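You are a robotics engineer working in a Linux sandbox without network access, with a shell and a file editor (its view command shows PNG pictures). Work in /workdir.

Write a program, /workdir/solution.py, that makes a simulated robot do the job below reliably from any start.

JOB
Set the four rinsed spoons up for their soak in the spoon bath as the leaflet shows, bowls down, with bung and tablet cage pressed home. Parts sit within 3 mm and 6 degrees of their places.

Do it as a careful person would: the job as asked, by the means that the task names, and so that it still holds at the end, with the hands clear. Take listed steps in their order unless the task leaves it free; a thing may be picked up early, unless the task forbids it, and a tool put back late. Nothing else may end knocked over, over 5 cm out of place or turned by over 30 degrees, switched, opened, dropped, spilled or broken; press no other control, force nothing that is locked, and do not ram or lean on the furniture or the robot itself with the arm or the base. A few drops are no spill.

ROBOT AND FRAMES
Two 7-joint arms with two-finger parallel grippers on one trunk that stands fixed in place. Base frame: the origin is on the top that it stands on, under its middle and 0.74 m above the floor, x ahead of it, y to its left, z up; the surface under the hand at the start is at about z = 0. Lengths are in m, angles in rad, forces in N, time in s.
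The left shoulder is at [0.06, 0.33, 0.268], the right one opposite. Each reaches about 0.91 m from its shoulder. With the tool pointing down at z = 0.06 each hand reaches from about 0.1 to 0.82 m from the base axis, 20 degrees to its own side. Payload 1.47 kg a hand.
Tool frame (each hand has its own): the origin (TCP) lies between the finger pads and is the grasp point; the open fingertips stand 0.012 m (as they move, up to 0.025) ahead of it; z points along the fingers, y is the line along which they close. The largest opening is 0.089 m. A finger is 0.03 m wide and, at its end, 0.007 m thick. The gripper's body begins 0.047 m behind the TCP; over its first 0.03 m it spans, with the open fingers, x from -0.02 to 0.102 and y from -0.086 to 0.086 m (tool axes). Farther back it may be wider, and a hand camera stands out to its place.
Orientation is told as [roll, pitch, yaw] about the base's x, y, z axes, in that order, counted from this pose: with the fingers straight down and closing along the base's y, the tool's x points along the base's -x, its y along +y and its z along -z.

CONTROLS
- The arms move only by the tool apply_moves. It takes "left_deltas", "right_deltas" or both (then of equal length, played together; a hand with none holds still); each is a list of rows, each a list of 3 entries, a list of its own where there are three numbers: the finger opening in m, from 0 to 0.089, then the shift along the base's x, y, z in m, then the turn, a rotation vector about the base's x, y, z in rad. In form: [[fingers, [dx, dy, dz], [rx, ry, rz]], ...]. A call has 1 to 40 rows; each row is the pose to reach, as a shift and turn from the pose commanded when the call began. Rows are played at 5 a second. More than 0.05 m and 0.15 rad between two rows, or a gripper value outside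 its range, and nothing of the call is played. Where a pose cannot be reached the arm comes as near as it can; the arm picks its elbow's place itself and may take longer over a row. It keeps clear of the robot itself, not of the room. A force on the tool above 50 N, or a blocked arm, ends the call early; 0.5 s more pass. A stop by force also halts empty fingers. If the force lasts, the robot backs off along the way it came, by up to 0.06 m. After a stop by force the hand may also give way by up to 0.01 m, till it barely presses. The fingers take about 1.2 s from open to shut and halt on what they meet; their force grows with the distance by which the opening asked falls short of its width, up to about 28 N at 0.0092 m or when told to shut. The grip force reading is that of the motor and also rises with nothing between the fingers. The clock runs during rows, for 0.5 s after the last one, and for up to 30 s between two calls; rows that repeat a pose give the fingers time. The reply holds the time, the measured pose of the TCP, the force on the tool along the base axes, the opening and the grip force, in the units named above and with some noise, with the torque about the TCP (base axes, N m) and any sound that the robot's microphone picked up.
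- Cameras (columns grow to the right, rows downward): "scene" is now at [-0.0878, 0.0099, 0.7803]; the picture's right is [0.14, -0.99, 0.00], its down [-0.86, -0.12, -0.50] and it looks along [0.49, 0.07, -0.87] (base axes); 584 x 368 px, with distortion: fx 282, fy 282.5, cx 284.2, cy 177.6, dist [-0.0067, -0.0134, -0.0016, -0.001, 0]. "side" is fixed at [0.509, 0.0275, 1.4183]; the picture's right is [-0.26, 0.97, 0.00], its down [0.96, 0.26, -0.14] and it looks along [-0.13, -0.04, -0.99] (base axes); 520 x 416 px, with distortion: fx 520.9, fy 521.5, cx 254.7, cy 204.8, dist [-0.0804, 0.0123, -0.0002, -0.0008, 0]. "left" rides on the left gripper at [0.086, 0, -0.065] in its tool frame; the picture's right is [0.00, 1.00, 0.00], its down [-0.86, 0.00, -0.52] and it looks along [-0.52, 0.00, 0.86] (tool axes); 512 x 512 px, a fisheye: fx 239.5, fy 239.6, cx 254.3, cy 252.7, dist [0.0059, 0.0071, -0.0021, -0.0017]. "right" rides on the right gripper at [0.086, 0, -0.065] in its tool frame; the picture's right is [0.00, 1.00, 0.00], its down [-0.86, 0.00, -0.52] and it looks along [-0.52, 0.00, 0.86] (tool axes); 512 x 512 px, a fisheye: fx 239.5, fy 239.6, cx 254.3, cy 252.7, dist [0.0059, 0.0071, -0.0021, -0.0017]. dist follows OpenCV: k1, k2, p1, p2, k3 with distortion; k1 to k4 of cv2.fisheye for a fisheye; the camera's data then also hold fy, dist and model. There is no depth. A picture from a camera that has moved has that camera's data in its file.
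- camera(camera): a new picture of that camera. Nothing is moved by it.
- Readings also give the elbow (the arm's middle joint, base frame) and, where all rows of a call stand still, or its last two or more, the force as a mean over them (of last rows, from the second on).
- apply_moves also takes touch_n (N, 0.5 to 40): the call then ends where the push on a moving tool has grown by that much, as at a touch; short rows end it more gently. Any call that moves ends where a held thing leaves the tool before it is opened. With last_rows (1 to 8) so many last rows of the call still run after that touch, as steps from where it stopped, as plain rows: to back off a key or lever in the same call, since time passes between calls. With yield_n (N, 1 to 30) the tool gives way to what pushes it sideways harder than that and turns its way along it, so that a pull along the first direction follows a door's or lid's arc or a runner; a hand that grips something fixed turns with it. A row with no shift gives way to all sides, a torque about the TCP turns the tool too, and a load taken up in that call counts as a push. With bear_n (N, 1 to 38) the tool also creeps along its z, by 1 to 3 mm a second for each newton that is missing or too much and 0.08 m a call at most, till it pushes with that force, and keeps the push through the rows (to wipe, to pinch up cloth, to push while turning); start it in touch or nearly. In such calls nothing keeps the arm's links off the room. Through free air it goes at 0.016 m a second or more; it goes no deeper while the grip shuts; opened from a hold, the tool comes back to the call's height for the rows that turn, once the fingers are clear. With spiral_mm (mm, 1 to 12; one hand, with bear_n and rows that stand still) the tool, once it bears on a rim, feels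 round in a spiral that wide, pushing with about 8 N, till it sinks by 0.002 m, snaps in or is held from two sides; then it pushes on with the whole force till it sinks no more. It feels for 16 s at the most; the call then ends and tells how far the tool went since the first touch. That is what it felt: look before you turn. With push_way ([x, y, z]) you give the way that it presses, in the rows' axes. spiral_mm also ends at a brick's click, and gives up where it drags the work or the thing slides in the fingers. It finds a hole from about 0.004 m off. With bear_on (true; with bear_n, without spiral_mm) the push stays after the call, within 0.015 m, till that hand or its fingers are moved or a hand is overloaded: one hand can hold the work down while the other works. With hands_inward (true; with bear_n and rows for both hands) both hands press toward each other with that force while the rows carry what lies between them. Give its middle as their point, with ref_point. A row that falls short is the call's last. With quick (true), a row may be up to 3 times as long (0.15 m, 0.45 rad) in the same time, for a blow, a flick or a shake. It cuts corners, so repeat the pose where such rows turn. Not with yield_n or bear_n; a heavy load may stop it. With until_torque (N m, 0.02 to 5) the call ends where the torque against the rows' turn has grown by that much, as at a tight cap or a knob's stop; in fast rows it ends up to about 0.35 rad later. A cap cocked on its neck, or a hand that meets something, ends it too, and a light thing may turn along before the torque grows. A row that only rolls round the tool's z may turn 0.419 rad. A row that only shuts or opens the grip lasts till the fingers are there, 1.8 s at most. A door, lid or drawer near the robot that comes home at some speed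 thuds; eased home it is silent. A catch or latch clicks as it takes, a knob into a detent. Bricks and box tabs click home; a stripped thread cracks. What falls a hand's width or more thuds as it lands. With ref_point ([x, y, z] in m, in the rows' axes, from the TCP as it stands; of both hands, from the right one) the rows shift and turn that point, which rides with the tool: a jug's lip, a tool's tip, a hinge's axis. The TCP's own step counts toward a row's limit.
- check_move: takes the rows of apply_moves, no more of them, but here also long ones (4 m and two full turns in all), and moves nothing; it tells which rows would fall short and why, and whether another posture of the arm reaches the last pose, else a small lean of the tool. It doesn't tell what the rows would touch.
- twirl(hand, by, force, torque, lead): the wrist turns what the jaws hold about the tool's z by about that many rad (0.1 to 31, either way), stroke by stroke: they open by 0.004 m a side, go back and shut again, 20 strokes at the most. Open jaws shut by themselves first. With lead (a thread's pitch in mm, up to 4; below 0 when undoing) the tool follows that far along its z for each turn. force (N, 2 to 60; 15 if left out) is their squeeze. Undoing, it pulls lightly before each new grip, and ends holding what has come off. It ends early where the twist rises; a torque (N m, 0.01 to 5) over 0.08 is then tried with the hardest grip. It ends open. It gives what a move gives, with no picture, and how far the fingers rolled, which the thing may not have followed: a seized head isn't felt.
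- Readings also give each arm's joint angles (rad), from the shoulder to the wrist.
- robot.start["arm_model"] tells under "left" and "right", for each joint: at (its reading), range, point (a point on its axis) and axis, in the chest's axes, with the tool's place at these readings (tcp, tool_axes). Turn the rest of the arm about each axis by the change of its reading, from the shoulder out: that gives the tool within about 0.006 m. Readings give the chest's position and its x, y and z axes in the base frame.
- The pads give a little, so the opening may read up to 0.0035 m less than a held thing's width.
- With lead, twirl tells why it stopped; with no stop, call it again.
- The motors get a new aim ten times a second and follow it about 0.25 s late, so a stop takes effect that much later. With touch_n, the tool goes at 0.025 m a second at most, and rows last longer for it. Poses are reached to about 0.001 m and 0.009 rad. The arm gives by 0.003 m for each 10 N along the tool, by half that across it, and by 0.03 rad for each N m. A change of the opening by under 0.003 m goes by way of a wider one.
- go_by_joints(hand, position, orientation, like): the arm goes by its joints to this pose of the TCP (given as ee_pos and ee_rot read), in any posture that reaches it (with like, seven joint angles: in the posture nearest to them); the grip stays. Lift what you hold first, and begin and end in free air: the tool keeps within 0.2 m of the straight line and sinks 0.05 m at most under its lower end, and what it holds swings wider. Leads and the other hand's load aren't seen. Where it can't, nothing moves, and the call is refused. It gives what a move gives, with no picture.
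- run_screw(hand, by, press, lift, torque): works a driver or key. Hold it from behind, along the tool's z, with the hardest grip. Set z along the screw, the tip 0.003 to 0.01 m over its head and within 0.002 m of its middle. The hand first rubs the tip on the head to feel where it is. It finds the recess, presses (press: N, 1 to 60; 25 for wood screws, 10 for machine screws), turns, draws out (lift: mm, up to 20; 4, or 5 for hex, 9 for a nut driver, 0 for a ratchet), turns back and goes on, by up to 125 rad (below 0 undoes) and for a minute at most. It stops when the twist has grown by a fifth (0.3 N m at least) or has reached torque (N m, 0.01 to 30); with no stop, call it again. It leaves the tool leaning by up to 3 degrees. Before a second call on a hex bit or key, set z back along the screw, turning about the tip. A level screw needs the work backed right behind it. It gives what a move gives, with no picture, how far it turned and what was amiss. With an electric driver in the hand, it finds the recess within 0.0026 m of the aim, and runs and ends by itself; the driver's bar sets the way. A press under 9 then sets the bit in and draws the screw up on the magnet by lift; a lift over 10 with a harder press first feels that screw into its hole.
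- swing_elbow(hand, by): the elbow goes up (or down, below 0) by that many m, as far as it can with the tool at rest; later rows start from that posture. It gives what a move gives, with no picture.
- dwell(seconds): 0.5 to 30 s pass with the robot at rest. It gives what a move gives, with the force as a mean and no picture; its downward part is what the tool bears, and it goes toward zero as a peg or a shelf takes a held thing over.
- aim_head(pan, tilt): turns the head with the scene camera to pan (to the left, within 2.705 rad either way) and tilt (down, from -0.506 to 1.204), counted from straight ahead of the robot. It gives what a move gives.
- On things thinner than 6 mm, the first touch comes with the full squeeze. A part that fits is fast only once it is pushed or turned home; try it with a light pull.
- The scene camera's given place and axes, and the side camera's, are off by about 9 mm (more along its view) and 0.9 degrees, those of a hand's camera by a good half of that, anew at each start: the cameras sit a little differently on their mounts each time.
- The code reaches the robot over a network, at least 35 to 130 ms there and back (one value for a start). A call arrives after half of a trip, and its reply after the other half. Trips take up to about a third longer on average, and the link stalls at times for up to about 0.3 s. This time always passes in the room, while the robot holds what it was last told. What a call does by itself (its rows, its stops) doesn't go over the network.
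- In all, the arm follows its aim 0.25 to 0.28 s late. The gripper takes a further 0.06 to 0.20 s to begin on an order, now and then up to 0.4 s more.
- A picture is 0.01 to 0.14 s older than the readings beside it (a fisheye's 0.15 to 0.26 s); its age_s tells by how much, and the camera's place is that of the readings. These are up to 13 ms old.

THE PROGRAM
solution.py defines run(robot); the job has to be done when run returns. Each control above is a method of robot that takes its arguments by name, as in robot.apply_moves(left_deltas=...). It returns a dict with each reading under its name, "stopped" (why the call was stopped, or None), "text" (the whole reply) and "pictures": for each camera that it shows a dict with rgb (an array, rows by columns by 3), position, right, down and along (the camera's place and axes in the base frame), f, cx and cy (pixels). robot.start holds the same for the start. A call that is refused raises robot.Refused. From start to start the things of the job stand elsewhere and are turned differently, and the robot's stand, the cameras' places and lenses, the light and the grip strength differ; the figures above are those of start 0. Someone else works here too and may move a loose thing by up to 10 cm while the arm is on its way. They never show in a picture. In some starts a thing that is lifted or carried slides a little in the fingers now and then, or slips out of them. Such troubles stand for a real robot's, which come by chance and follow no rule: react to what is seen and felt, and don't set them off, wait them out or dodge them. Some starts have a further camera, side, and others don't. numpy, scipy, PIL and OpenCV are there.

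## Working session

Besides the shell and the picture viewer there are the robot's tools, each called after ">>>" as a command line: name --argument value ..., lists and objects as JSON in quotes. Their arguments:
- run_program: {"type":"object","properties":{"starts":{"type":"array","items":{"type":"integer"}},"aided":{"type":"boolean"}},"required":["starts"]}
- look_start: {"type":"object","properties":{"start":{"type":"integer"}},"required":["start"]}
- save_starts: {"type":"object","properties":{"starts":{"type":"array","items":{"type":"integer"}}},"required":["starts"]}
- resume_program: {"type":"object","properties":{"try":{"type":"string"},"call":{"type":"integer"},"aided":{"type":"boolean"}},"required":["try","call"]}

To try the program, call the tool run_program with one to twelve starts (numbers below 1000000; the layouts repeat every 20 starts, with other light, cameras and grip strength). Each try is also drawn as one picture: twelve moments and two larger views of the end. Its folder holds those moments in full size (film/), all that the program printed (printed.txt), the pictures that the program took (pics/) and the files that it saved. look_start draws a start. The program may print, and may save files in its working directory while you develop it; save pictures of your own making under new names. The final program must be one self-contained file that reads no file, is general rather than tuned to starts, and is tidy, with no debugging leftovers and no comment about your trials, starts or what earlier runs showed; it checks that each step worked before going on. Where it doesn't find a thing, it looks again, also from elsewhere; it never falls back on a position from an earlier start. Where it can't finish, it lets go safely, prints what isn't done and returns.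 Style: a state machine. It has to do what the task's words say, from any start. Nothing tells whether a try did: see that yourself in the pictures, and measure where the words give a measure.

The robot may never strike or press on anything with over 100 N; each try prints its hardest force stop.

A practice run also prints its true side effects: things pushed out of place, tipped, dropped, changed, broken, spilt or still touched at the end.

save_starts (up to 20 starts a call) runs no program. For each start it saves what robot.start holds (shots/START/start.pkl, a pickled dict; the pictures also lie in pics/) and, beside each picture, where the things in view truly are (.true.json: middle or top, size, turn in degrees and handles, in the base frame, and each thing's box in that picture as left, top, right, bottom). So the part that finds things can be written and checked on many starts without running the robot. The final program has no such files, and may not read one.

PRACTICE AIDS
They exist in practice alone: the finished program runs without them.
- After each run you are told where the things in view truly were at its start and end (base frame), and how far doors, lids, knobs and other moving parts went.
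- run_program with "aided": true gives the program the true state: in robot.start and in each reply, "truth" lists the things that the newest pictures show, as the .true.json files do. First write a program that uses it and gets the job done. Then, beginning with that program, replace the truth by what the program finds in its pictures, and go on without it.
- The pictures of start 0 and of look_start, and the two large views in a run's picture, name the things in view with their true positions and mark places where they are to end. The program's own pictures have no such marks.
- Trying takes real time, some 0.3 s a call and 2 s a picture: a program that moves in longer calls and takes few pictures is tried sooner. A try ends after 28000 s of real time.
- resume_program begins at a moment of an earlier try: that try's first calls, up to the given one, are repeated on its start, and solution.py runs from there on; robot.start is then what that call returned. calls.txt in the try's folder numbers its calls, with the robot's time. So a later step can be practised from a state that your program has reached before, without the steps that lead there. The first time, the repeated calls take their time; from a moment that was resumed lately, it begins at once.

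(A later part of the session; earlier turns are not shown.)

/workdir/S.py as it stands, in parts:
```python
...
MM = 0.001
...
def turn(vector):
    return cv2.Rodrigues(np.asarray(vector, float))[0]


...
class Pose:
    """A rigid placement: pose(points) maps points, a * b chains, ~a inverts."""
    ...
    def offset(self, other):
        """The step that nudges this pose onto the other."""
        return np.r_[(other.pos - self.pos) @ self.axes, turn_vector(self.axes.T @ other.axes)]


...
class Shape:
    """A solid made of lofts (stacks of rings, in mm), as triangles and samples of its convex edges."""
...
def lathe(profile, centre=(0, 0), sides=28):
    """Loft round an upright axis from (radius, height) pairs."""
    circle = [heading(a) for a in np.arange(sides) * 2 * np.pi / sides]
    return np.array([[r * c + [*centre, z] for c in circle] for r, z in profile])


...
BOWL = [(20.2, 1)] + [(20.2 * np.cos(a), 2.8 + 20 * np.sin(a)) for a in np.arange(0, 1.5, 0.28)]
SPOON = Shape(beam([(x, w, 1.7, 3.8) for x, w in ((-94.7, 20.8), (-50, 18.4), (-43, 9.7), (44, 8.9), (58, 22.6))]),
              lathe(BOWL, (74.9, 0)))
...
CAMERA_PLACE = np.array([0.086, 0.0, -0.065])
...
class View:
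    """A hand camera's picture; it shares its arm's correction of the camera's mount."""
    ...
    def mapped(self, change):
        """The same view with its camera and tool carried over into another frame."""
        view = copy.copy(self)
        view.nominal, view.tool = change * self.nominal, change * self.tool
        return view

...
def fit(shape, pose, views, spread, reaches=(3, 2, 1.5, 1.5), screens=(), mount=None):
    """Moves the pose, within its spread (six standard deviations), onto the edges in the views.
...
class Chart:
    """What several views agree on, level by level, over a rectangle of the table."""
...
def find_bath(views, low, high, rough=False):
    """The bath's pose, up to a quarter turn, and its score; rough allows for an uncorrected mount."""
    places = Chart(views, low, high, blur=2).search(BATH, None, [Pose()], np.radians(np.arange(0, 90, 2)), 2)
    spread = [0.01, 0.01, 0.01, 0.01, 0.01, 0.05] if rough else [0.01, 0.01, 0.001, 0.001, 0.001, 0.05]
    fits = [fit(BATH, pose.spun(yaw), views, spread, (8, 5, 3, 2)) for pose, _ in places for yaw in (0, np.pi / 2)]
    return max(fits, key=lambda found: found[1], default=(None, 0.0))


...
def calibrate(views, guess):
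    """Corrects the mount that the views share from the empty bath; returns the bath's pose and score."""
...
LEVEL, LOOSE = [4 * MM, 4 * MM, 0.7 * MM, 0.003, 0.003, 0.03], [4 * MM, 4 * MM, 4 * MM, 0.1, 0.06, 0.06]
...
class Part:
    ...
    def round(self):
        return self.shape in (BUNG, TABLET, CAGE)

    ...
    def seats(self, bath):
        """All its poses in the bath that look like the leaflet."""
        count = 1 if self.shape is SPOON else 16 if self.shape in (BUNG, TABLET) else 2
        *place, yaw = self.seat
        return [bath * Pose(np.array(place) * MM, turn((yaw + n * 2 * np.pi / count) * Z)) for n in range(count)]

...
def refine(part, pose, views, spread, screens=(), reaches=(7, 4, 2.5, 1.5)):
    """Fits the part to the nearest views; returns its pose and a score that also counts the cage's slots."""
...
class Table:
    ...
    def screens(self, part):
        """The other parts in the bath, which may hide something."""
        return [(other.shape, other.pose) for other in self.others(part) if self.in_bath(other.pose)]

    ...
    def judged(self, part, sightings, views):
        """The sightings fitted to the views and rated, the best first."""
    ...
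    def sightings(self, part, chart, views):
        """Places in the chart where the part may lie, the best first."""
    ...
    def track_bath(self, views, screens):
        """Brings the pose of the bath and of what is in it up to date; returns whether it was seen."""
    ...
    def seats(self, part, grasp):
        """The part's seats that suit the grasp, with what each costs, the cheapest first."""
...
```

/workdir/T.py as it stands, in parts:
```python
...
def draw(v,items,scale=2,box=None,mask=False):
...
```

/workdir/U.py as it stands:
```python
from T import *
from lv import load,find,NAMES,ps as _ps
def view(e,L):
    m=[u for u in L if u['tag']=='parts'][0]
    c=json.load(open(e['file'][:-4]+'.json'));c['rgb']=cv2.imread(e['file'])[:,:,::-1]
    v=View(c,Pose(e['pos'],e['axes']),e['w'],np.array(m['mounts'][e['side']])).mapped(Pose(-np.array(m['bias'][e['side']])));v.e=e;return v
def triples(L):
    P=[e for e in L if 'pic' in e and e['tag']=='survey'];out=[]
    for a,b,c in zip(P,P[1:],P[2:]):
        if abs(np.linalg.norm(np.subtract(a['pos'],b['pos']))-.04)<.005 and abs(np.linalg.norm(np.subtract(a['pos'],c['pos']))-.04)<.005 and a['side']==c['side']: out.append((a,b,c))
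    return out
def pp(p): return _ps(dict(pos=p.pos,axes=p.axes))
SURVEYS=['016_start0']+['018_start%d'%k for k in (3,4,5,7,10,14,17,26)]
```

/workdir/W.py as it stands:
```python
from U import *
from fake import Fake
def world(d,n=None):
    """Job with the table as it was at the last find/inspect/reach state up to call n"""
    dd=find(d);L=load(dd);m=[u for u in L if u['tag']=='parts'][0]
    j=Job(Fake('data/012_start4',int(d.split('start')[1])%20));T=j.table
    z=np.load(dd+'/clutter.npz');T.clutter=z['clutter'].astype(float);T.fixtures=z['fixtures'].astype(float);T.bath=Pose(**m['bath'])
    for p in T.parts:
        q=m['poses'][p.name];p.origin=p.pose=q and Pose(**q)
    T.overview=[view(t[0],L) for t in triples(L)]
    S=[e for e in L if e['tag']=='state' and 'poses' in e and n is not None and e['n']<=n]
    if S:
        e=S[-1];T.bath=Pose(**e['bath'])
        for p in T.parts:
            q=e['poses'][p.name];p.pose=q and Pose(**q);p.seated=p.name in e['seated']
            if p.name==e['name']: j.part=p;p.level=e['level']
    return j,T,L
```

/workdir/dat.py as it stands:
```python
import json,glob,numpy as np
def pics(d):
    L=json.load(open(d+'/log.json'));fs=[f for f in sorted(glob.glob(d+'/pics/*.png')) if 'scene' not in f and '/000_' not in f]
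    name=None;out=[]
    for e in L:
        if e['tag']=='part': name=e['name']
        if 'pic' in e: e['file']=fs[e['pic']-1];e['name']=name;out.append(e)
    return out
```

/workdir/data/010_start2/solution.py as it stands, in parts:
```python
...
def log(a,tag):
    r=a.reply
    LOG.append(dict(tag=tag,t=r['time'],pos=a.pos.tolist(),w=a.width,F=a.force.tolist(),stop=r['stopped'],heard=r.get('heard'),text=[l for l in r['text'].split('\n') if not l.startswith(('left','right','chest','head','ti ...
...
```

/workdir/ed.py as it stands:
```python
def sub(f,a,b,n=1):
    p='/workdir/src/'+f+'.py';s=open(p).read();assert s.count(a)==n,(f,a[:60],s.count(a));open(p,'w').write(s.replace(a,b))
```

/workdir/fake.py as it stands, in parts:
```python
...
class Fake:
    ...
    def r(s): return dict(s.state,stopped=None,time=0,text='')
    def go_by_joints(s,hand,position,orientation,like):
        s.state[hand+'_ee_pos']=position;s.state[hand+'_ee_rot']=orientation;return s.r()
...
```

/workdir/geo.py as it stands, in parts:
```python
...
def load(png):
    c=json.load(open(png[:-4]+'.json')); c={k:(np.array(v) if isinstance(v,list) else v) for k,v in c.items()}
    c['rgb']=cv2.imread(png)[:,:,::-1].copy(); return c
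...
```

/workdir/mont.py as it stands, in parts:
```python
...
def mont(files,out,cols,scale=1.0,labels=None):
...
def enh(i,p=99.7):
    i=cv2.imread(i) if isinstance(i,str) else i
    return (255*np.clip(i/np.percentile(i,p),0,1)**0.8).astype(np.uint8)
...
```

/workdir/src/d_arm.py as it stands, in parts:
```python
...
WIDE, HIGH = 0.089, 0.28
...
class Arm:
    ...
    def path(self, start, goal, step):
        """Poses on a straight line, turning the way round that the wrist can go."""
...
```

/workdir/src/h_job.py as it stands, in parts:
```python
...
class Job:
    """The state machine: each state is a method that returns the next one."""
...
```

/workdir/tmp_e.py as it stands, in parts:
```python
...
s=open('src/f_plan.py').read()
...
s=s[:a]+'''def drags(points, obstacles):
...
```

```bash
cd /workdir; python3 - <<'E'
from mont import *
import glob
d='data/033_start140/pics/'
ns=[376,387,390,398,412,433,453,471,482,488,512,520,556,585,616,656,696,721,739,760,763,766,785,788]
fs=[glob.glob(d+'%03d_*.png'%n)[0] for n in ns]
mont([enh(f)[:430] for f in fs],'/tmp/m1.png',6,0.62,[f.split('/')[-1][:5] for f in fs])
ns=[739,760,763,766,788,796,902,959]
fs=[glob.glob(d+'%03d_*.png'%n)[0] for n in ns]
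mont([enh(f)[:430] for f in fs],'/tmp/m2.png',4,1,[f.split('/')[-1][:5] for f in fs])
E
```

```text
(no output)
```

View /tmp/m1.png

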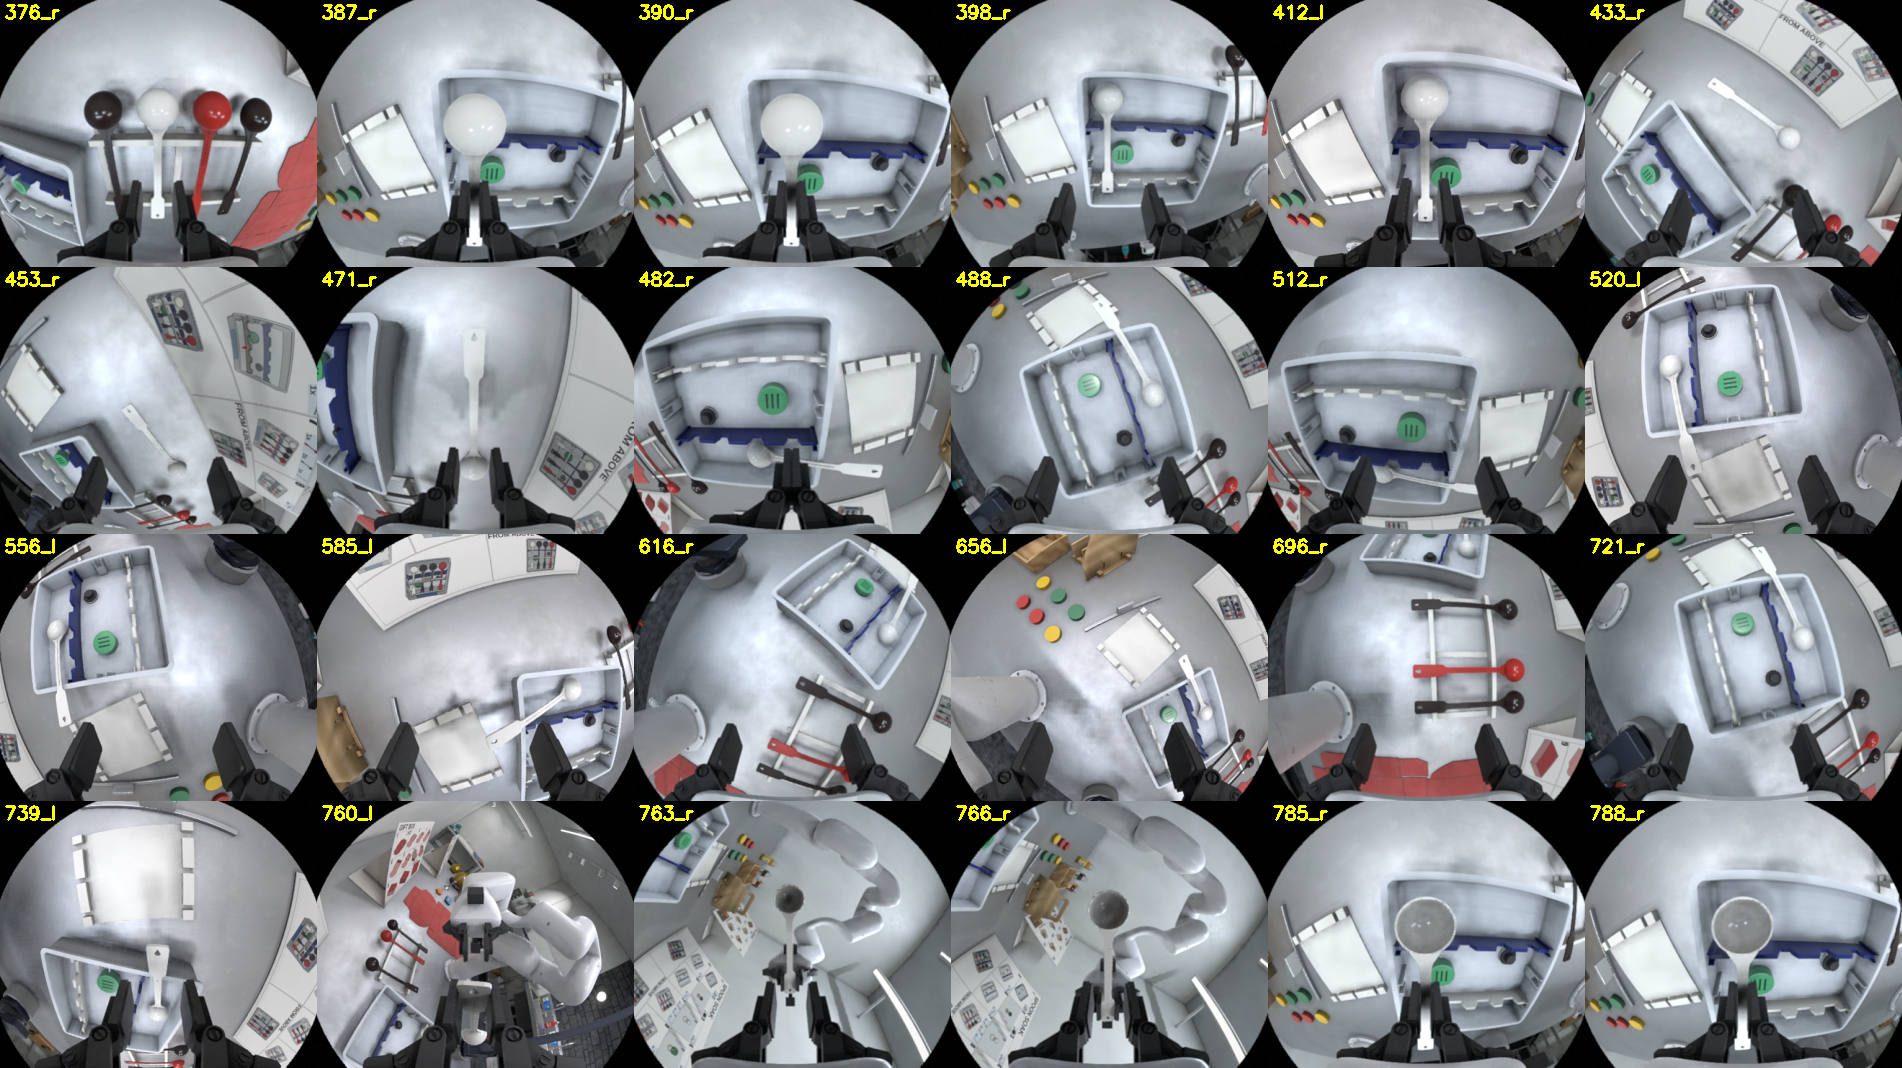

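View /tmp/m2.png

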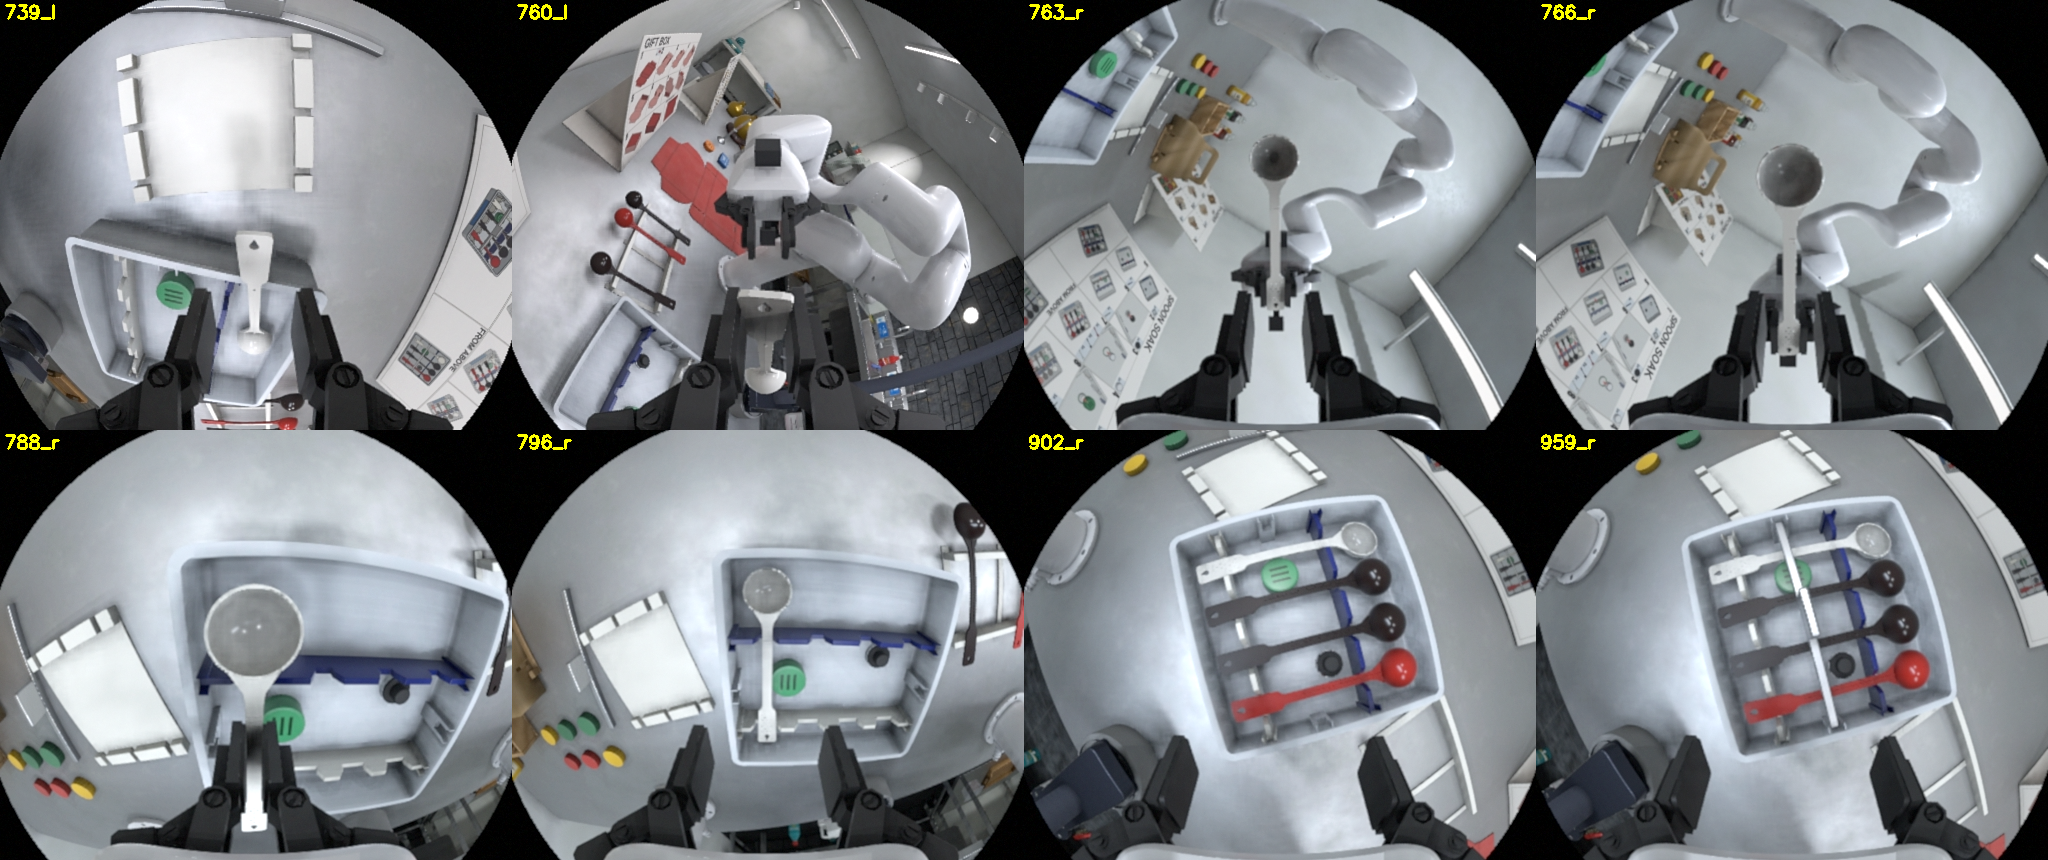

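```bash
cd /workdir; cat T.py | head -40; cat > C.py <<'E'
"""views from a clean run's pictures (no log)"""
from U import *
import glob
CAM=Pose(CAMERA_PLACE,np.array([[0,1,0],[-0.857,0,-0.515],[-0.515,0,0.857]]).T)
class Run:
    def __init__(s,d):
        s.d='data/'+d+'/pics/';s.fs=[f for f in sorted(glob.glob(s.d+'*.png'),key=lambda f:int(f.split('/')[-1].split('_')[0])) if '/000_' not in f]
        s.ns=[int(f.split('/')[-1].split('_')[0]) for f in s.fs]
        s.mount={k:np.zeros(6) for k in('left','right')};s.bias={k:np.zeros(3) for k in s.mount}
    def view(s,n,w=WIDE):
        f=s.fs[s.ns.index(n)];side=f.split('_')[-1][:-4]
        c=json.load(open(f[:-4]+'.json'));c['rgb']=cv2.imread(f)[:,:,::-1]
        cam=Pose(c['position'],np.array([c[k] for k in('right','down','along')]).T)
        return View(c,cam*~CAM,w,s.mount[side]).mapped(Pose(-s.bias[side]))
    def cal(s,sides=('left','right')):
        for side in sides:
            o=16*(side=='right');vs=[s.view(s.ns[o+i]) for i in(0,3,6,9,12,13,14,15)]
            g,_=max((find_bath([v],(0.1,-0.25),(0.55,0.25),rough=True) for v in vs[:4]),key=lambda f:f[1])
            b,sc=calibrate(vs,g);s.bias[side]=b.pos[2]*Z;s.bath=b+-s.bias[side]
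        return s
E
cat > t_140.py <<'E'
from C import *
from fake import Fake
R=Run('033_start140').cal();print(pp(R.bath),R.mount,R.bias)
pickle.dump((R.mount,R.bias,R.bath),open('/tmp/c140.pkl','wb'))
j=Job(Fake('data/012_start4',0));T=j.table;T.bath=R.bath
for p in T.parts[:5]: p.pose=p.seats(T.bath)[0];p.seated=True
p=T.parts[5]
for n in (398,796):
    p.pose=p.seats(T.bath)[0];p.seated=False
    v=[R.view(n,0.06)];print(T.track_bath(v,T.screens(None)),pp(T.bath))
    seat=p.seats(T.bath)[0];pose,score=refine(p,seat,v,LEVEL,T.screens(p));print(n,score,seat.offset(pose)*1000)
E
python3 t_140.py
```

```text
import sys,os,json,glob,time,pickle,numpy as np,cv2
np.set_printoptions(linewidth=200,suppress=True,precision=2)
src=''.join(open(f).read() for f in sorted(glob.glob('/workdir/src/[a-z]_*.py')))
open('/workdir/S.py','w').write(src)
from S import *
import itertools
from dat import pics
from mont import mont,enh,grid
RUNS=sorted(glob.glob('/workdir/data/01[01]_start*'))
def mkview(e,mounts):
    c=json.load(open(e['file'][:-4]+'.json'));c['rgb']=cv2.imread(e['file'])[:,:,::-1]
    v=View(c,Pose(e['pos'],e['axes']),e['w'],mounts[e['side']]);v.e=e;return v
def tpose(t):
    return Pose([*t['centre'][:2],t['foot_top_z'][0]],turn(np.radians(t['yaw'])*Z))
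def truth0(P,name):
    for e in P:
        ts=[t for t in e['truth'] if t['name']==name]
        if ts: return ts
def draw(v,items,scale=2,box=None,mask=False):
    im=cv2.resize(enh(v.rgb[:,:,::-1]),None,fx=scale,fy=scale,interpolation=cv2.INTER_CUBIC)
    if mask:
        cs,_=cv2.findContours(cv2.resize(v.usable.astype(np.uint8),None,fx=scale,fy=scale,interpolation=cv2.INTER_NEAREST),cv2.RETR_LIST,cv2.CHAIN_APPROX_NONE);cv2.drawContours(im,cs,-1,(0,255,255),1)
    allp=[]
    for sh,p in items:
        i=sh.outline((~p)(v.camera.pos));q=(v.pixels(p(sh.points[i]))+.5)*scale-.5;allp.append(q)
        for u in q: cv2.circle(im,tuple((u*16).round().astype(int).tolist()),14,(0,0,255),-1,cv2.LINE_AA,4)
    if box:
        c=np.clip(np.median(allp[0],0),np.array(box)/2,512*scale-np.array(box)/2).astype(int);im=im[c[1]-box[1]//2:c[1]+box[1]//2,c[0]-box[0]//2:c[0]+box[0]//2]
    return im
def groups(P):
    G=[]
    for e in P:
        if e['name'] is None: continue
        if e['tag']=='stereo' and (not G or G[-1][-1]['tag']!='stereo'): G.append([])
        if G: G[-1].append(e)
    return G
def part_truth(g,tag='near'):
    e=([e for e in g if e['tag']==tag] or [None])[0]
    ts=[t for t in e['truth'] if t['name']==e['name']] if e else []
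    return min(ts,key=lambda t:np.linalg.norm(np.subtract(t['centre'],e['pos']))) if ts else None
[282.   21.4   0. ] y-107.0 t0.2 {'left': array([ 0.,  0.,  0.,  0., -0.,  0.]), 'right': array([-0., -0., -0.,  0.,  0., -0.])} {'left': array([-0., -0., -0.]), 'right': array([0., 0., 0.])}
True [281.3  20.5  -0.1] y-106.7 t0.2
398 0.6430029399838297 [0.6 2.7 0.8 0.  0.1 4.1]
True [281.4  20.6  -0.1] y-106.7 t0.2
796 0.6478558472307934 [ 1.  -0.8  0.5  0.   1.2 -4.2]
```

```bash
cd /workdir; cat t_refind.py; cat > t_140b.py <<'E'
from C import *
from fake import Fake
R=Run('033_start140');R.mount,R.bias,R.bath=pickle.load(open('/tmp/c140.pkl','rb'))
j=Job(Fake('data/012_start4',0));T=j.table;T.bath=R.bath
T.overview=[R.view(R.ns[i]) for i in (0,3,6,9,16,19,22,25)]
for p in T.parts[:5]: p.pose=p.seats(T.bath)[0];p.seated=True
p=T.parts[5];p.origin=Pose([.334,-.207,.023])
ims=[]
for down,rnd in (((488,491,495),(501,506,512)),((520,523,526),(533,538,543)),((556,559,562),(569,574,579)),((585,588,591),(598,603,608))):
    views=[R.view(n) for n in down];place=np.array([.33,.05,0]);t=time.time()
    found=T.sightings(p,Chart(views,place-.2,place+.2),views)
    print(down,round(time.time()-t),*[f'| {s.quality:.2f} {pp(s.pose)}' for s in found[:4]])
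    views+=[R.view(n) for n in rnd];b=T.judged(p,found[:10],views)
    print('    ',*[f'| {s.quality:.2f} {pp(s.pose)}' for s in b[:4]])
    ims+=[draw(v,[(SPOON,b[0].pose)],2,(420,420)) for v in views[2:]]
mont(ims,'/tmp/m1.png',4)
E
python3 t_140b.py
```

```text
"""replay the searches of logged find states with the present code"""
from W import *
import S
def replay(run,only=None,a=0,b=1e9,rounds=99,verbose=False):
    dd=find(run);L=load(dd)
    for i,e in enumerate(L):
        if not(e['tag']=='state' and e['state']=='find' and a<=e['n']<=b and (not only or only in e['name'])): continue
        j,T,_=world(run,e['n']);part=j.part;part.pose=Pose(**e['pose']);pics=[];k=0;found=None
        end=next(m for m in range(i+1,len(L)) if L[m]['tag']=='state')
        nxt=[u for u in L[end:end+400] if u['tag']=='state'][:12];names=[u['state'] for u in nxt]
        g=next((m for m,s in enumerate(names) if s in('withdraw','retreat','find','offer','carry','put_back','slide')),None)
        truth=Pose(**nxt[g-1]['pose']) if g and names[g] in('offer','carry','put_back','slide') and nxt[g-1]['name']==e['name'] and nxt[g-1]['state'] in('grip','reach') else None
        old=[];new=[]
        for u in L[i:end]:
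            if 'pic' in u: pics.append(u)
            if u['tag']=='judged' and k<rounds:
                V=[view(p,L) for p in pics[-u['views']:]]
                if u['views']<=3:
                    place=np.mean([v.camera.pos for v in V],0)*[1,1,0];last=part.pose.pos
                    place=min([last,*SEARCH_PLACES],key=lambda p:np.linalg.norm((p-place)[:2])-(.1 if p is last and k<2 else 0))
                    found=r=T.sightings(part,Chart(V,place-.2,place+.2),V);k+=1
                else: r=T.judged(part,found[:10],V)
                def d(q,p):
                    t='' if not truth else '*' if np.linalg.norm(p(part.shape.middle)-truth(part.shape.middle))<.012 and p.axes[:,2]@truth.axes[:,2]>.85 else 'x'
                    return f"{q:.2f}{t}"+(f" {pp(p)}" if verbose else '')
                old.append(d(u['found'][0][0],Pose(**u['found'][0][1])) if u['found'] else '-');new.append(' | '.join(d(s.quality,s.pose) for s in r[:3 if verbose else 1]))
        print(run,e['name'],e['n'],names[g] if g else None,*(['old',*old,'new',*new] if not verbose else ['\n   '+n for n in new]),flush=True)
if __name__=='__main__':
    for run in sys.argv[1:]: replay(run,rounds=3)
(488, 491, 495) 15 | 0.51 [357.2  69.5  44.8] y-92.1 t159.2 | 0.21 [223.6  31.5   1. ] y-95.6 t0.0 | 0.19 [233.5  44.1  26.9] y-101.4 t71.4 | 0.18 [312.9  16.8   7. ] y84.8 t0.4
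     | 0.44 [357.2  69.8  45.2] y-92.2 t159.1 | 0.20 [224.6  32.1   3.3] y-96.0 t0.0 | 0.15 [312.1  17.9   4.5] y83.7 t0.0 | 0.14 [316.8   1.7   4.1] y59.7 t0.1
(520, 523, 526) 18 | 0.47 [356.7  70.3  45.9] y-92.4 t159.9 | 0.22 [229.4  44.2  29.7] y59.4 t177.8 | 0.22 [235.3  48.7  30.7] y-95.7 t12.3 | 0.20 [160.4  34.1  27.4] y69.0 t56.6
     | 0.42 [357.   70.9  44.8] y-92.2 t159.0 | 0.20 [235.8  48.5  31. ] y-96.2 t15.1 | 0.19 [229.2  43.8  29.3] y59.5 t177.3 | 0.17 [227.9  49.7  23.5] y66.9 t0.1
(556, 559, 562) 17 | 0.42 [355.6  69.4  46.9] y-93.9 t161.4 | 0.38 [398.9  -3.9  38.6] y74.1 t52.1 | 0.29 [360.8  73.9  38.5] y-93.3 t47.3 | 0.28 [360.3  91.7  48.3] y-102.1 t176.7
     | 0.31 [355.9  70.4  46.5] y-93.2 t160.3 | 0.27 [360.2  73.2  38.5] y-92.9 t44.8 | 0.26 [398.8  -3.8  38.7] y72.8 t52.1 | 0.20 [359.6  91.5  49.2] y-101.2 t175.0
(585, 588, 591) 17 | 0.39 [356.6  75.4  45.5] y-89.0 t164.5 | 0.22 [361.   87.   52.7] y101.0 t64.0 | 0.21 [359.1  90.5  53. ] y-79.6 t58.2 | 0.20 [363.7 107.1  49.8] y87.5 t54.2
     | 0.27 [356.6  75.3  45.3] y-89.3 t163.8 | 0.22 [359.3  87.6  52.2] y101.3 t56.0 | 0.20 [364.2 107.4  49.3] y86.9 t55.8 | 0.19 [358.3  90.5  52.2] y-78.6 t56.0
```

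View /tmp/m1.png

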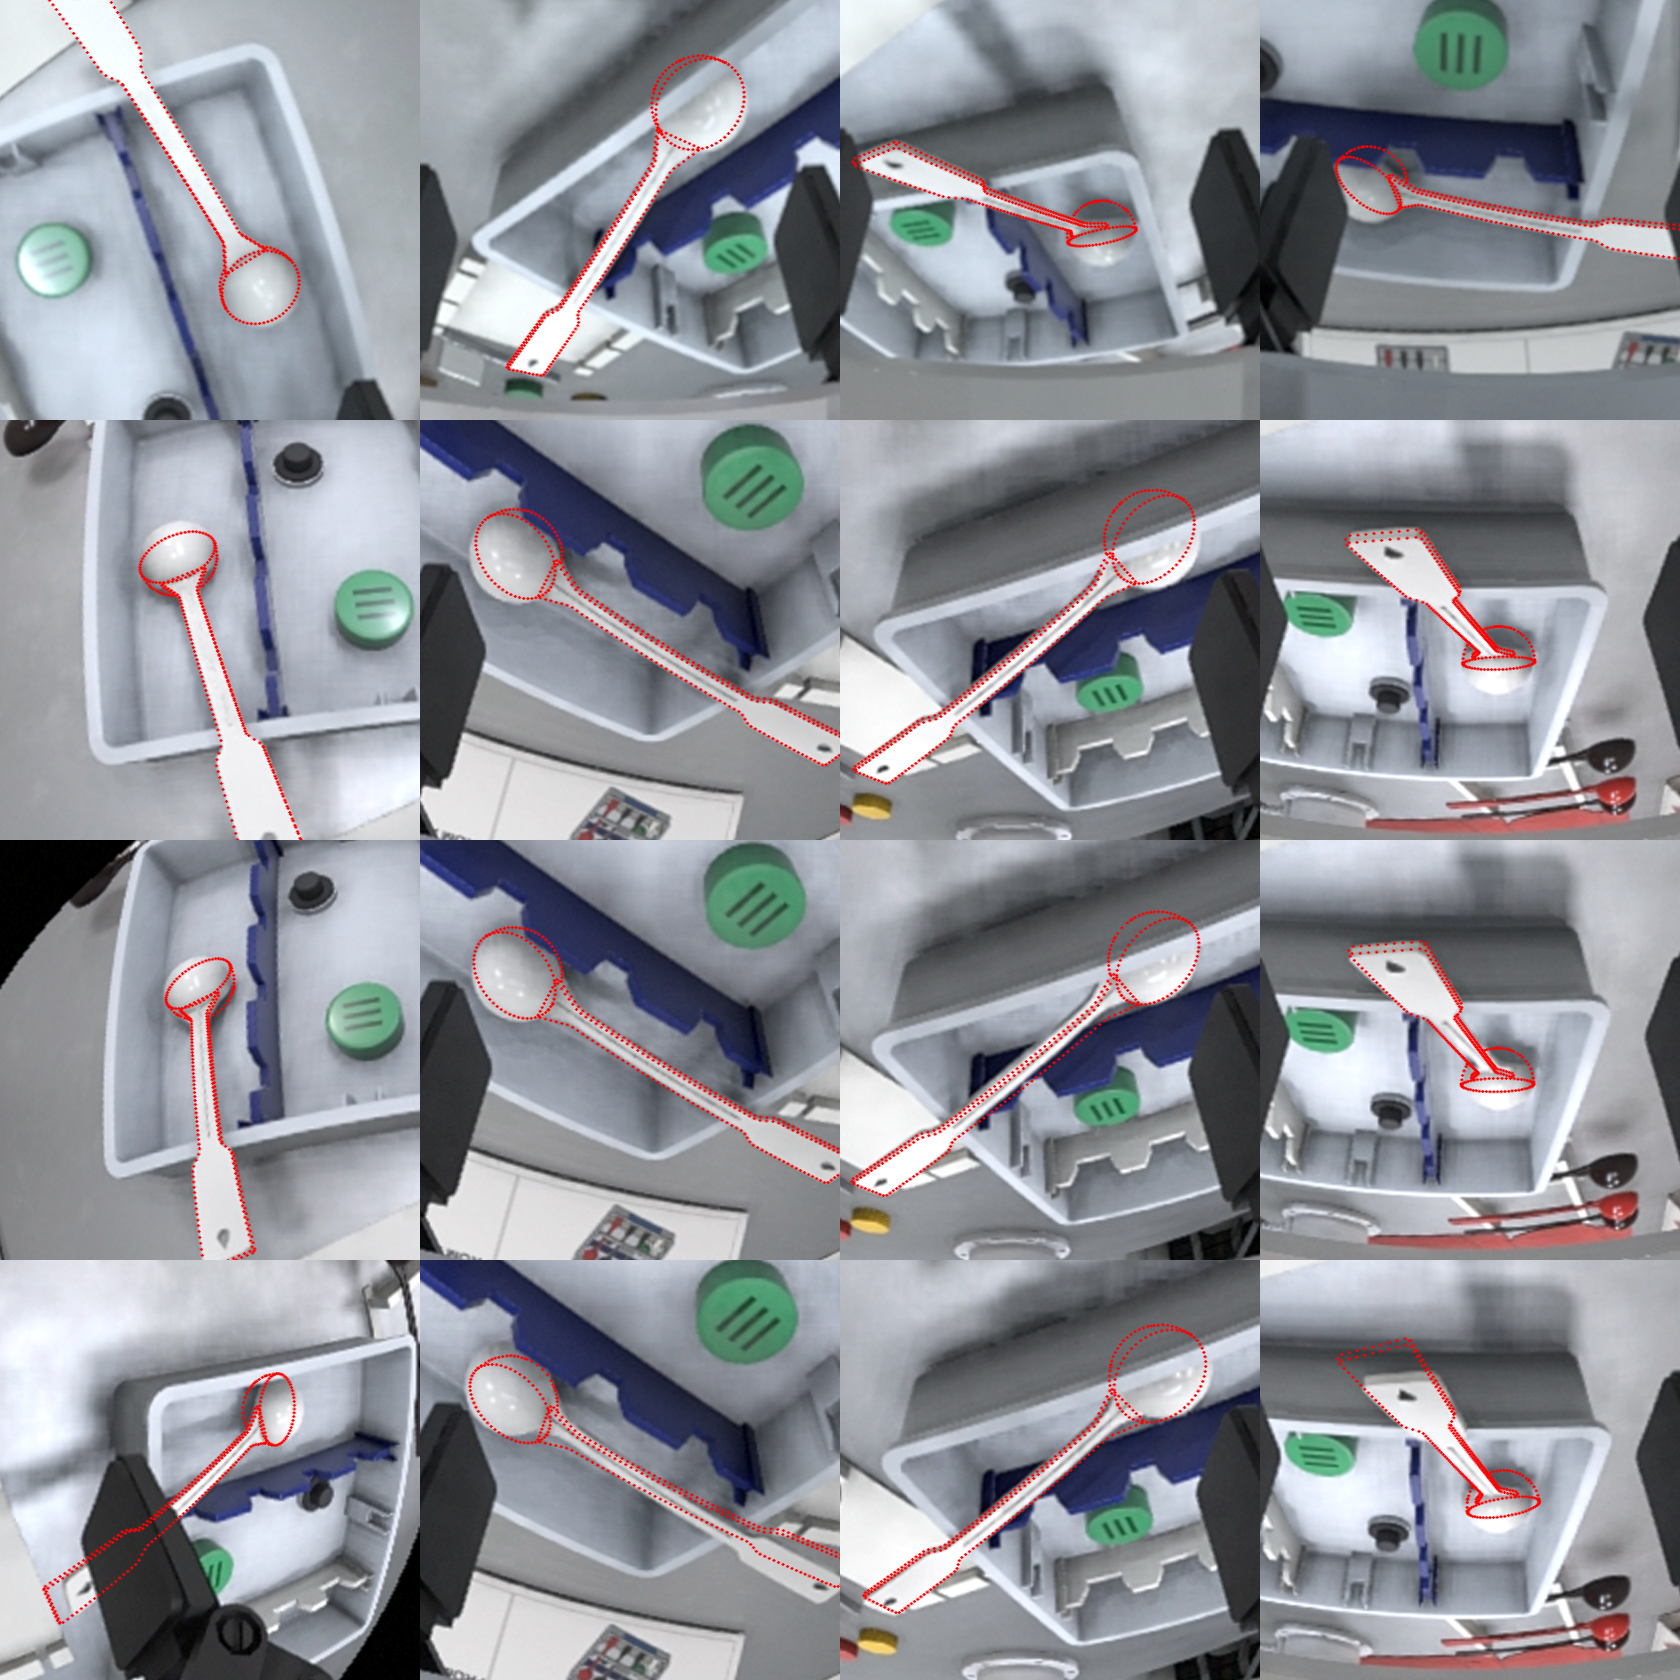

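```bash
cd /workdir; cp -r src old10; python3 - <<'E'
from ed import sub
sub('e_parts','''            ends = list(product((0, 13, 26, 39, 52), repeat=2))
''','''            on_rim = (65, 78, 91, 104)
            ends = [*product((0, 13, 26, 39, 52), repeat=2), *product([4], on_rim), *product(on_rim, [4])]
''')
sub('e_parts','turn((a - b) / 190 * Y)','turn(np.arcsin((a - b) / 190) * Y)')
E
python3 t_140b.py
```

```text
(488, 491, 495) 20 | 1.08 [357.7  71.4  39.2] y-92.0 t21.6 | 0.51 [357.2  69.5  44.9] y-92.1 t159.2 | 0.21 [223.6  31.5   1. ] y-95.6 t0.0 | 0.18 [233.5  44.1  26.6] y-101.4 t71.5
     | 1.02 [357.7  71.9  39.9] y-92.1 t21.0 | 0.44 [357.2  69.8  45.2] y-92.2 t159.1 | 0.20 [224.6  32.1   3.3] y-96.0 t0.0 | 0.15 [312.1  17.9   4.5] y83.7 t0.0
(520, 523, 526) 18 | 1.13 [357.5  72.9  39.6] y-92.1 t21.3 | 0.47 [356.7  70.3  45.9] y-92.4 t159.9 | 0.22 [235.3  48.7  30.7] y-95.7 t12.3 | 0.22 [229.4  44.2  29.6] y59.4 t177.8
     | 1.02 [357.6  73.   39.6] y-92.2 t21.2 | 0.43 [357.   70.9  44.8] y-92.2 t159.0 | 0.20 [235.9  48.5  31.1] y-96.1 t15.2 | 0.19 [228.9  43.6  29.1] y59.6 t177.5
(556, 559, 562) 19 | 0.99 [357.8  72.6  39.2] y-92.2 t21.4 | 0.38 [398.9  -3.9  38.6] y74.1 t52.1 | 0.33 [356.6  75.4  47.5] y-93.4 t160.0 | 0.28 [360.2  91.6  48.4] y-102.1 t176.5
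     | 0.89 [357.6  72.9  39.5] y-92.2 t21.3 | 0.36 [357.   71.5  45. ] y-92.3 t158.7 | 0.26 [398.8  -3.8  38.7] y72.8 t52.1 | 0.20 [359.6  91.4  49.4] y-101.2 t175.1
(585, 588, 591) 19 | 0.43 [357.1  75.8  46.7] y-89.3 t163.9 | 0.21 [361.   86.5  52.4] y101.4 t63.7 | 0.21 [359.2  90.5  53.1] y-79.6 t58.0 | 0.20 [363.4 107.4  49.2] y86.9 t54.4
     | 0.32 [357.2  76.   46.6] y-89.4 t163.0 | 0.22 [359.5  87.5  52.4] y102.6 t56.0 | 0.21 [364.2 107.9  49.4] y85.7 t55.8 | 0.21 [358.5  89.8  52. ] y-78.3 t54.7
```

```bash
cd /workdir; cat > t_flip.py <<'E'
from U import *
for d in sorted(glob.glob('data/0[12]*_start*')+glob.glob('data/03[02]_start*')):
    if not os.path.exists(d+'/log.json') or not os.path.exists(d+'/pics'): continue
    try: L=load(d)
    except Exception as e: continue
    hit=[(e['n'],e['tag'],t['name'][:5],t['tilt']) for e in L if 'pic' in e and 'n' in e for t in e.get('truth',[]) if 'dosing' in t['name'] and t.get('tilt',0)>120]
    hit2=[(e['name'],round(e['found'][0][0],2),_ps(e['found'][0][1])) for e in L if e['tag']=='judged' and 'spoon' in e['name'] and e['found'] and e['views']>3 and e['found'][0][1]['axes'][2][2]<0.5] if 0 else []
    hand=[(e['n'],e['name']) for e in L if e['tag']=='state' and e.get('state')=='take_over' and 'spoon' in e['name']]
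    if hit or hand: print(d,len(hit),hit[:1],hit[-1:],set(h[1] for h in hit),hand)
E
python3 t_flip.py
```

```text
data/016_start0 428 [(4, 'survey', 'white', 180)] [(600, 'align', 'red d', 180)] {'survey', 'align', 'reach', 'verify'} []
data/018_start10 388 [(4, 'survey', 'white', 180)] [(551, 'verify', 'red d', 180)] {'align', 'survey', 'reach', 'verify', 'find'} []
data/018_start14 464 [(4, 'survey', 'white', 180)] [(571, 'find', 'red d', 180)] {'align', 'survey', 'reach', 'verify', 'find'} []
data/018_start17 545 [(4, 'survey', 'white', 180)] [(763, 'find', 'red d', 180)] {'survey', 'reach', 'find'} []
data/018_start26 348 [(4, 'survey', 'white', 180)] [(435, 'verify', 'red d', 180)] {'align', 'survey', 'reach', 'verify', 'find'} []
data/018_start3 328 [(4, 'survey', 'white', 180)] [(466, 'verify', 'red d', 180)] {'survey', 'align', 'reach', 'verify'} []
data/018_start4 588 [(4, 'survey', 'white', 180)] [(750, 'find', 'red d', 180)] {'survey', 'reach', 'find'} []
data/018_start5 228 [(4, 'survey', 'white', 180)] [(302, 'find', 'red d', 180)] {'align', 'survey', 'reach', 'verify', 'find'} []
data/018_start7 368 [(4, 'survey', 'white', 180)] [(495, 'verify', 'red d', 180)] {'align', 'survey', 'reach', 'verify', 'find'} []
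data/020_start14 816 [(4, 'survey', 'white', 180)] [(1396, 'inspect', 'red d', 180)] {'align', 'survey', 'reach', 'release', 'find', 'inspect'} []
data/020_start17 593 [(4, 'survey', 'white', 180)] [(1201, 'inspect', 'red d', 180)] {'align', 'survey', 'reach', 'release', 'find', 'inspect'} []
data/020_start3 1352 [(4, 'survey', 'white', 180)] [(2234, 'take_over', 'red d', 180)] {'align', 'survey', 'reach', 'release', 'find', 'take_over'} []
data/020_start4 789 [(4, 'survey', 'white', 180)] [(1403, 'inspect', 'red d', 180)] {'align', 'survey', 'reach', 'release', 'find', 'take_over', 'inspect'} [(1005, 'white spoon')]
data/020_start5 840 [(4, 'survey', 'white', 180)] [(1366, 'inspect', 'red d', 180)] {'align', 'survey', 'reach', 'release', 'find', 'inspect'} []
data/020_start7 611 [(4, 'survey', 'white', 180)] [(1074, 'inspect', 'brown', 180)] {'align', 'survey', 'reach', 'release', 'find', 'take_over', 'inspect'} []
data/021_start1 368 [(4, 'survey', 'white', 180)] [(507, 'release', 'red d', 180)] {'align', 'survey', 'reach', 'release', 'find', 'inspect'} []
data/021_start14 1024 [(4, 'survey', 'white', 180)] [(1382, 'release', 'red d', 180)] {'align', 'survey', 'reach', 'release', 'find', 'take_over', 'inspect'} []
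data/021_start17 828 [(4, 'survey', 'white', 180)] [(1142, 'release', 'red d', 180)] {'align', 'survey', 'reach', 'release', 'find', 'inspect'} []
data/021_start19 264 [(4, 'survey', 'white', 180)] [(339, 'release', 'red d', 180)] {'align', 'survey', 'reach', 'release', 'find', 'inspect'} []
data/021_start3 264 [(4, 'survey', 'white', 180)] [(369, 'release', 'red d', 180)] {'align', 'survey', 'reach', 'release', 'find', 'inspect'} []
data/021_start7 220 [(4, 'survey', 'white', 180)] [(281, 'release', 'red d', 180)] {'align', 'survey', 'reach', 'release', 'find'} []
data/021_start8 1000 [(4, 'survey', 'white', 180)] [(1249, 'find', 'red d', 180)] {'align', 'survey', 'reach', 'release', 'find', 'inspect'} []
data/021_start9 264 [(4, 'survey', 'white', 180)] [(326, 'release', 'red d', 180)] {'align', 'survey', 'reach', 'release', 'find', 'inspect'} []
data/022_start33 0 [] [] set() [(831, 'first brown spoon'), (945, 'second brown spoon'), (1817, 'second brown spoon')]
data/022_start36 0 [] [] set() [(409, 'first brown spoon')]
data/022_start38 0 [] [] set() [(1039, 'red spoon'), (1512, 'white spoon')]
data/026_start77 0 [] [] set() [(1155, 'white spoon')]
data/030_start80 0 [] [] set() [(1161, 'first brown spoon')]
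data/030_start85 0 [] [] set() [(1793, 'white spoon'), (1936, 'first brown spoon')]
data/030_start87 0 [] [] set() [(982, 'red spoon')]
data/032_start118 0 [] [] set() [(720, 'red spoon')]
data/032_start119 0 [] [] set() [(654, 'red spoon')]
data/032_start136 0 [] [] set() [(536, 'red spoon'), (631, 'red spoon')]
```

```bash
cd /workdir; cat > t_flip2.py <<'E'
from C import *
from fake import Fake
from multiprocessing import Pool
cv2.setNumThreads(1)
OVER=Pose(5.5*MM*Z,turn(np.pi*X))
DOME=Shape(lathe(BOWL,(74.9,0)))
LIP=Shape(lathe([(18.6,4.4),(18.6,4.5)],(74.9,0)))
def test(T,p,v):
    seat=p.seats(T.bath)[0];pose,a=refine(p,seat,v,LEVEL,T.screens(p));_,b=refine(p,pose*OVER,v,LEVEL,T.screens(p),(2.5,1.5))
    sp=[3e-4]*3+[1e-4]*3
    c=fit(DOME,pose,v,sp,(2,1.5))[1];d=fit(DOME,pose*OVER,v,sp,(2,1.5))[1];e=fit(LIP,pose,v,sp,(1,1))[1]
    return f"{a:.2f}/{b:.2f} d{c:.2f}/{d:.2f} l{e:.2f}"
def one(run):
    R=Run(run).cal();j=Job(Fake('data/012_start4',0));T=j.table;T.bath=R.bath
    for p in T.parts: p.pose=p.seats(T.bath)[0];p.seated=True
    v=[R.view(n) for n in R.ns[-3:]];T.track_bath(v,T.screens(None))
    pickle.dump((R.mount,R.bias,R.bath),open(f'data/{run}/cal.pkl','wb'))
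    return run+' '+' | '.join(test(T,p,v) for p in T.parts[5:9])
if __name__=='__main__':
    for r in Pool(4).imap(one,[f'033_start{n}' for n in range(140,152)]): print(r,flush=True)
E
nproc; python3 t_flip2.py
```

```text
2
033_start140 0.64/0.66 d0.45/0.47 l0.48 | 0.66/0.60 d0.49/0.51 l0.13 | 0.67/0.63 d0.68/0.65 l0.10 | 0.75/0.68 d0.64/0.57 l0.10
033_start141 0.65/0.53 d0.53/0.18 l0.03 | 0.58/0.53 d0.36/0.50 l0.35 | 0.64/0.60 d0.57/0.61 l0.20 | 0.75/0.72 d0.67/0.64 l0.07
033_start142 0.72/0.63 d0.38/0.21 l0.11 | 0.60/0.56 d0.63/0.57 l0.11 | 0.58/0.50 d0.55/0.40 l0.00 | 0.68/0.50 d0.62/0.23 l0.00
033_start143 0.67/0.52 d0.59/0.22 l0.14 | 0.54/0.53 d0.49/0.58 l0.06 | 0.54/0.52 d0.68/0.69 l0.00 | 0.72/0.69 d0.65/0.65 l0.07
033_start144 0.69/0.56 d0.60/0.32 l0.06 | 0.57/0.54 d0.59/0.59 l0.12 | 0.65/0.61 d0.68/0.67 l0.17 | 0.77/0.70 d0.71/0.60 l0.07
033_start145 0.66/0.57 d0.46/0.28 l0.16 | 0.61/0.58 d0.62/0.64 l0.16 | 0.65/0.60 d0.67/0.61 l0.03 | 0.72/0.60 d0.69/0.44 l0.06
033_start146 0.71/0.62 d0.48/0.32 l0.15 | 0.63/0.58 d0.71/0.60 l0.00 | 0.62/0.52 d0.67/0.42 l0.00 | 0.72/0.54 d0.70/0.30 l0.07
033_start147 0.67/0.53 d0.59/0.22 l0.19 | 0.55/0.54 d0.47/0.58 l0.12 | 0.58/0.56 d0.67/0.68 l0.12 | 0.74/0.71 d0.64/0.65 l0.14
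033_start148 0.68/0.54 d0.64/0.27 l0.05 | 0.57/0.56 d0.44/0.61 l0.14 | 0.63/0.62 d0.67/0.68 l0.20 | 0.76/0.73 d0.64/0.66 l0.13
033_start149 0.64/0.53 d0.56/0.27 l0.09 | 0.59/0.58 d0.58/0.69 l0.06 | 0.62/0.60 d0.71/0.74 l0.00 | 0.77/0.72 d0.73/0.70 l0.04
033_start150 0.70/0.61 d0.49/0.28 l0.09 | 0.71/0.68 d0.72/0.72 l0.11 | 0.68/0.64 d0.75/0.67 l0.00 | 0.75/0.63 d0.77/0.43 l0.00
033_start151 0.70/0.60 d0.34/0.24 l0.06 | 0.58/0.55 d0.57/0.54 l0.22 | 0.58/0.48 d0.58/0.40 l0.04 | 0.66/0.49 d0.59/0.25 l0.00
```

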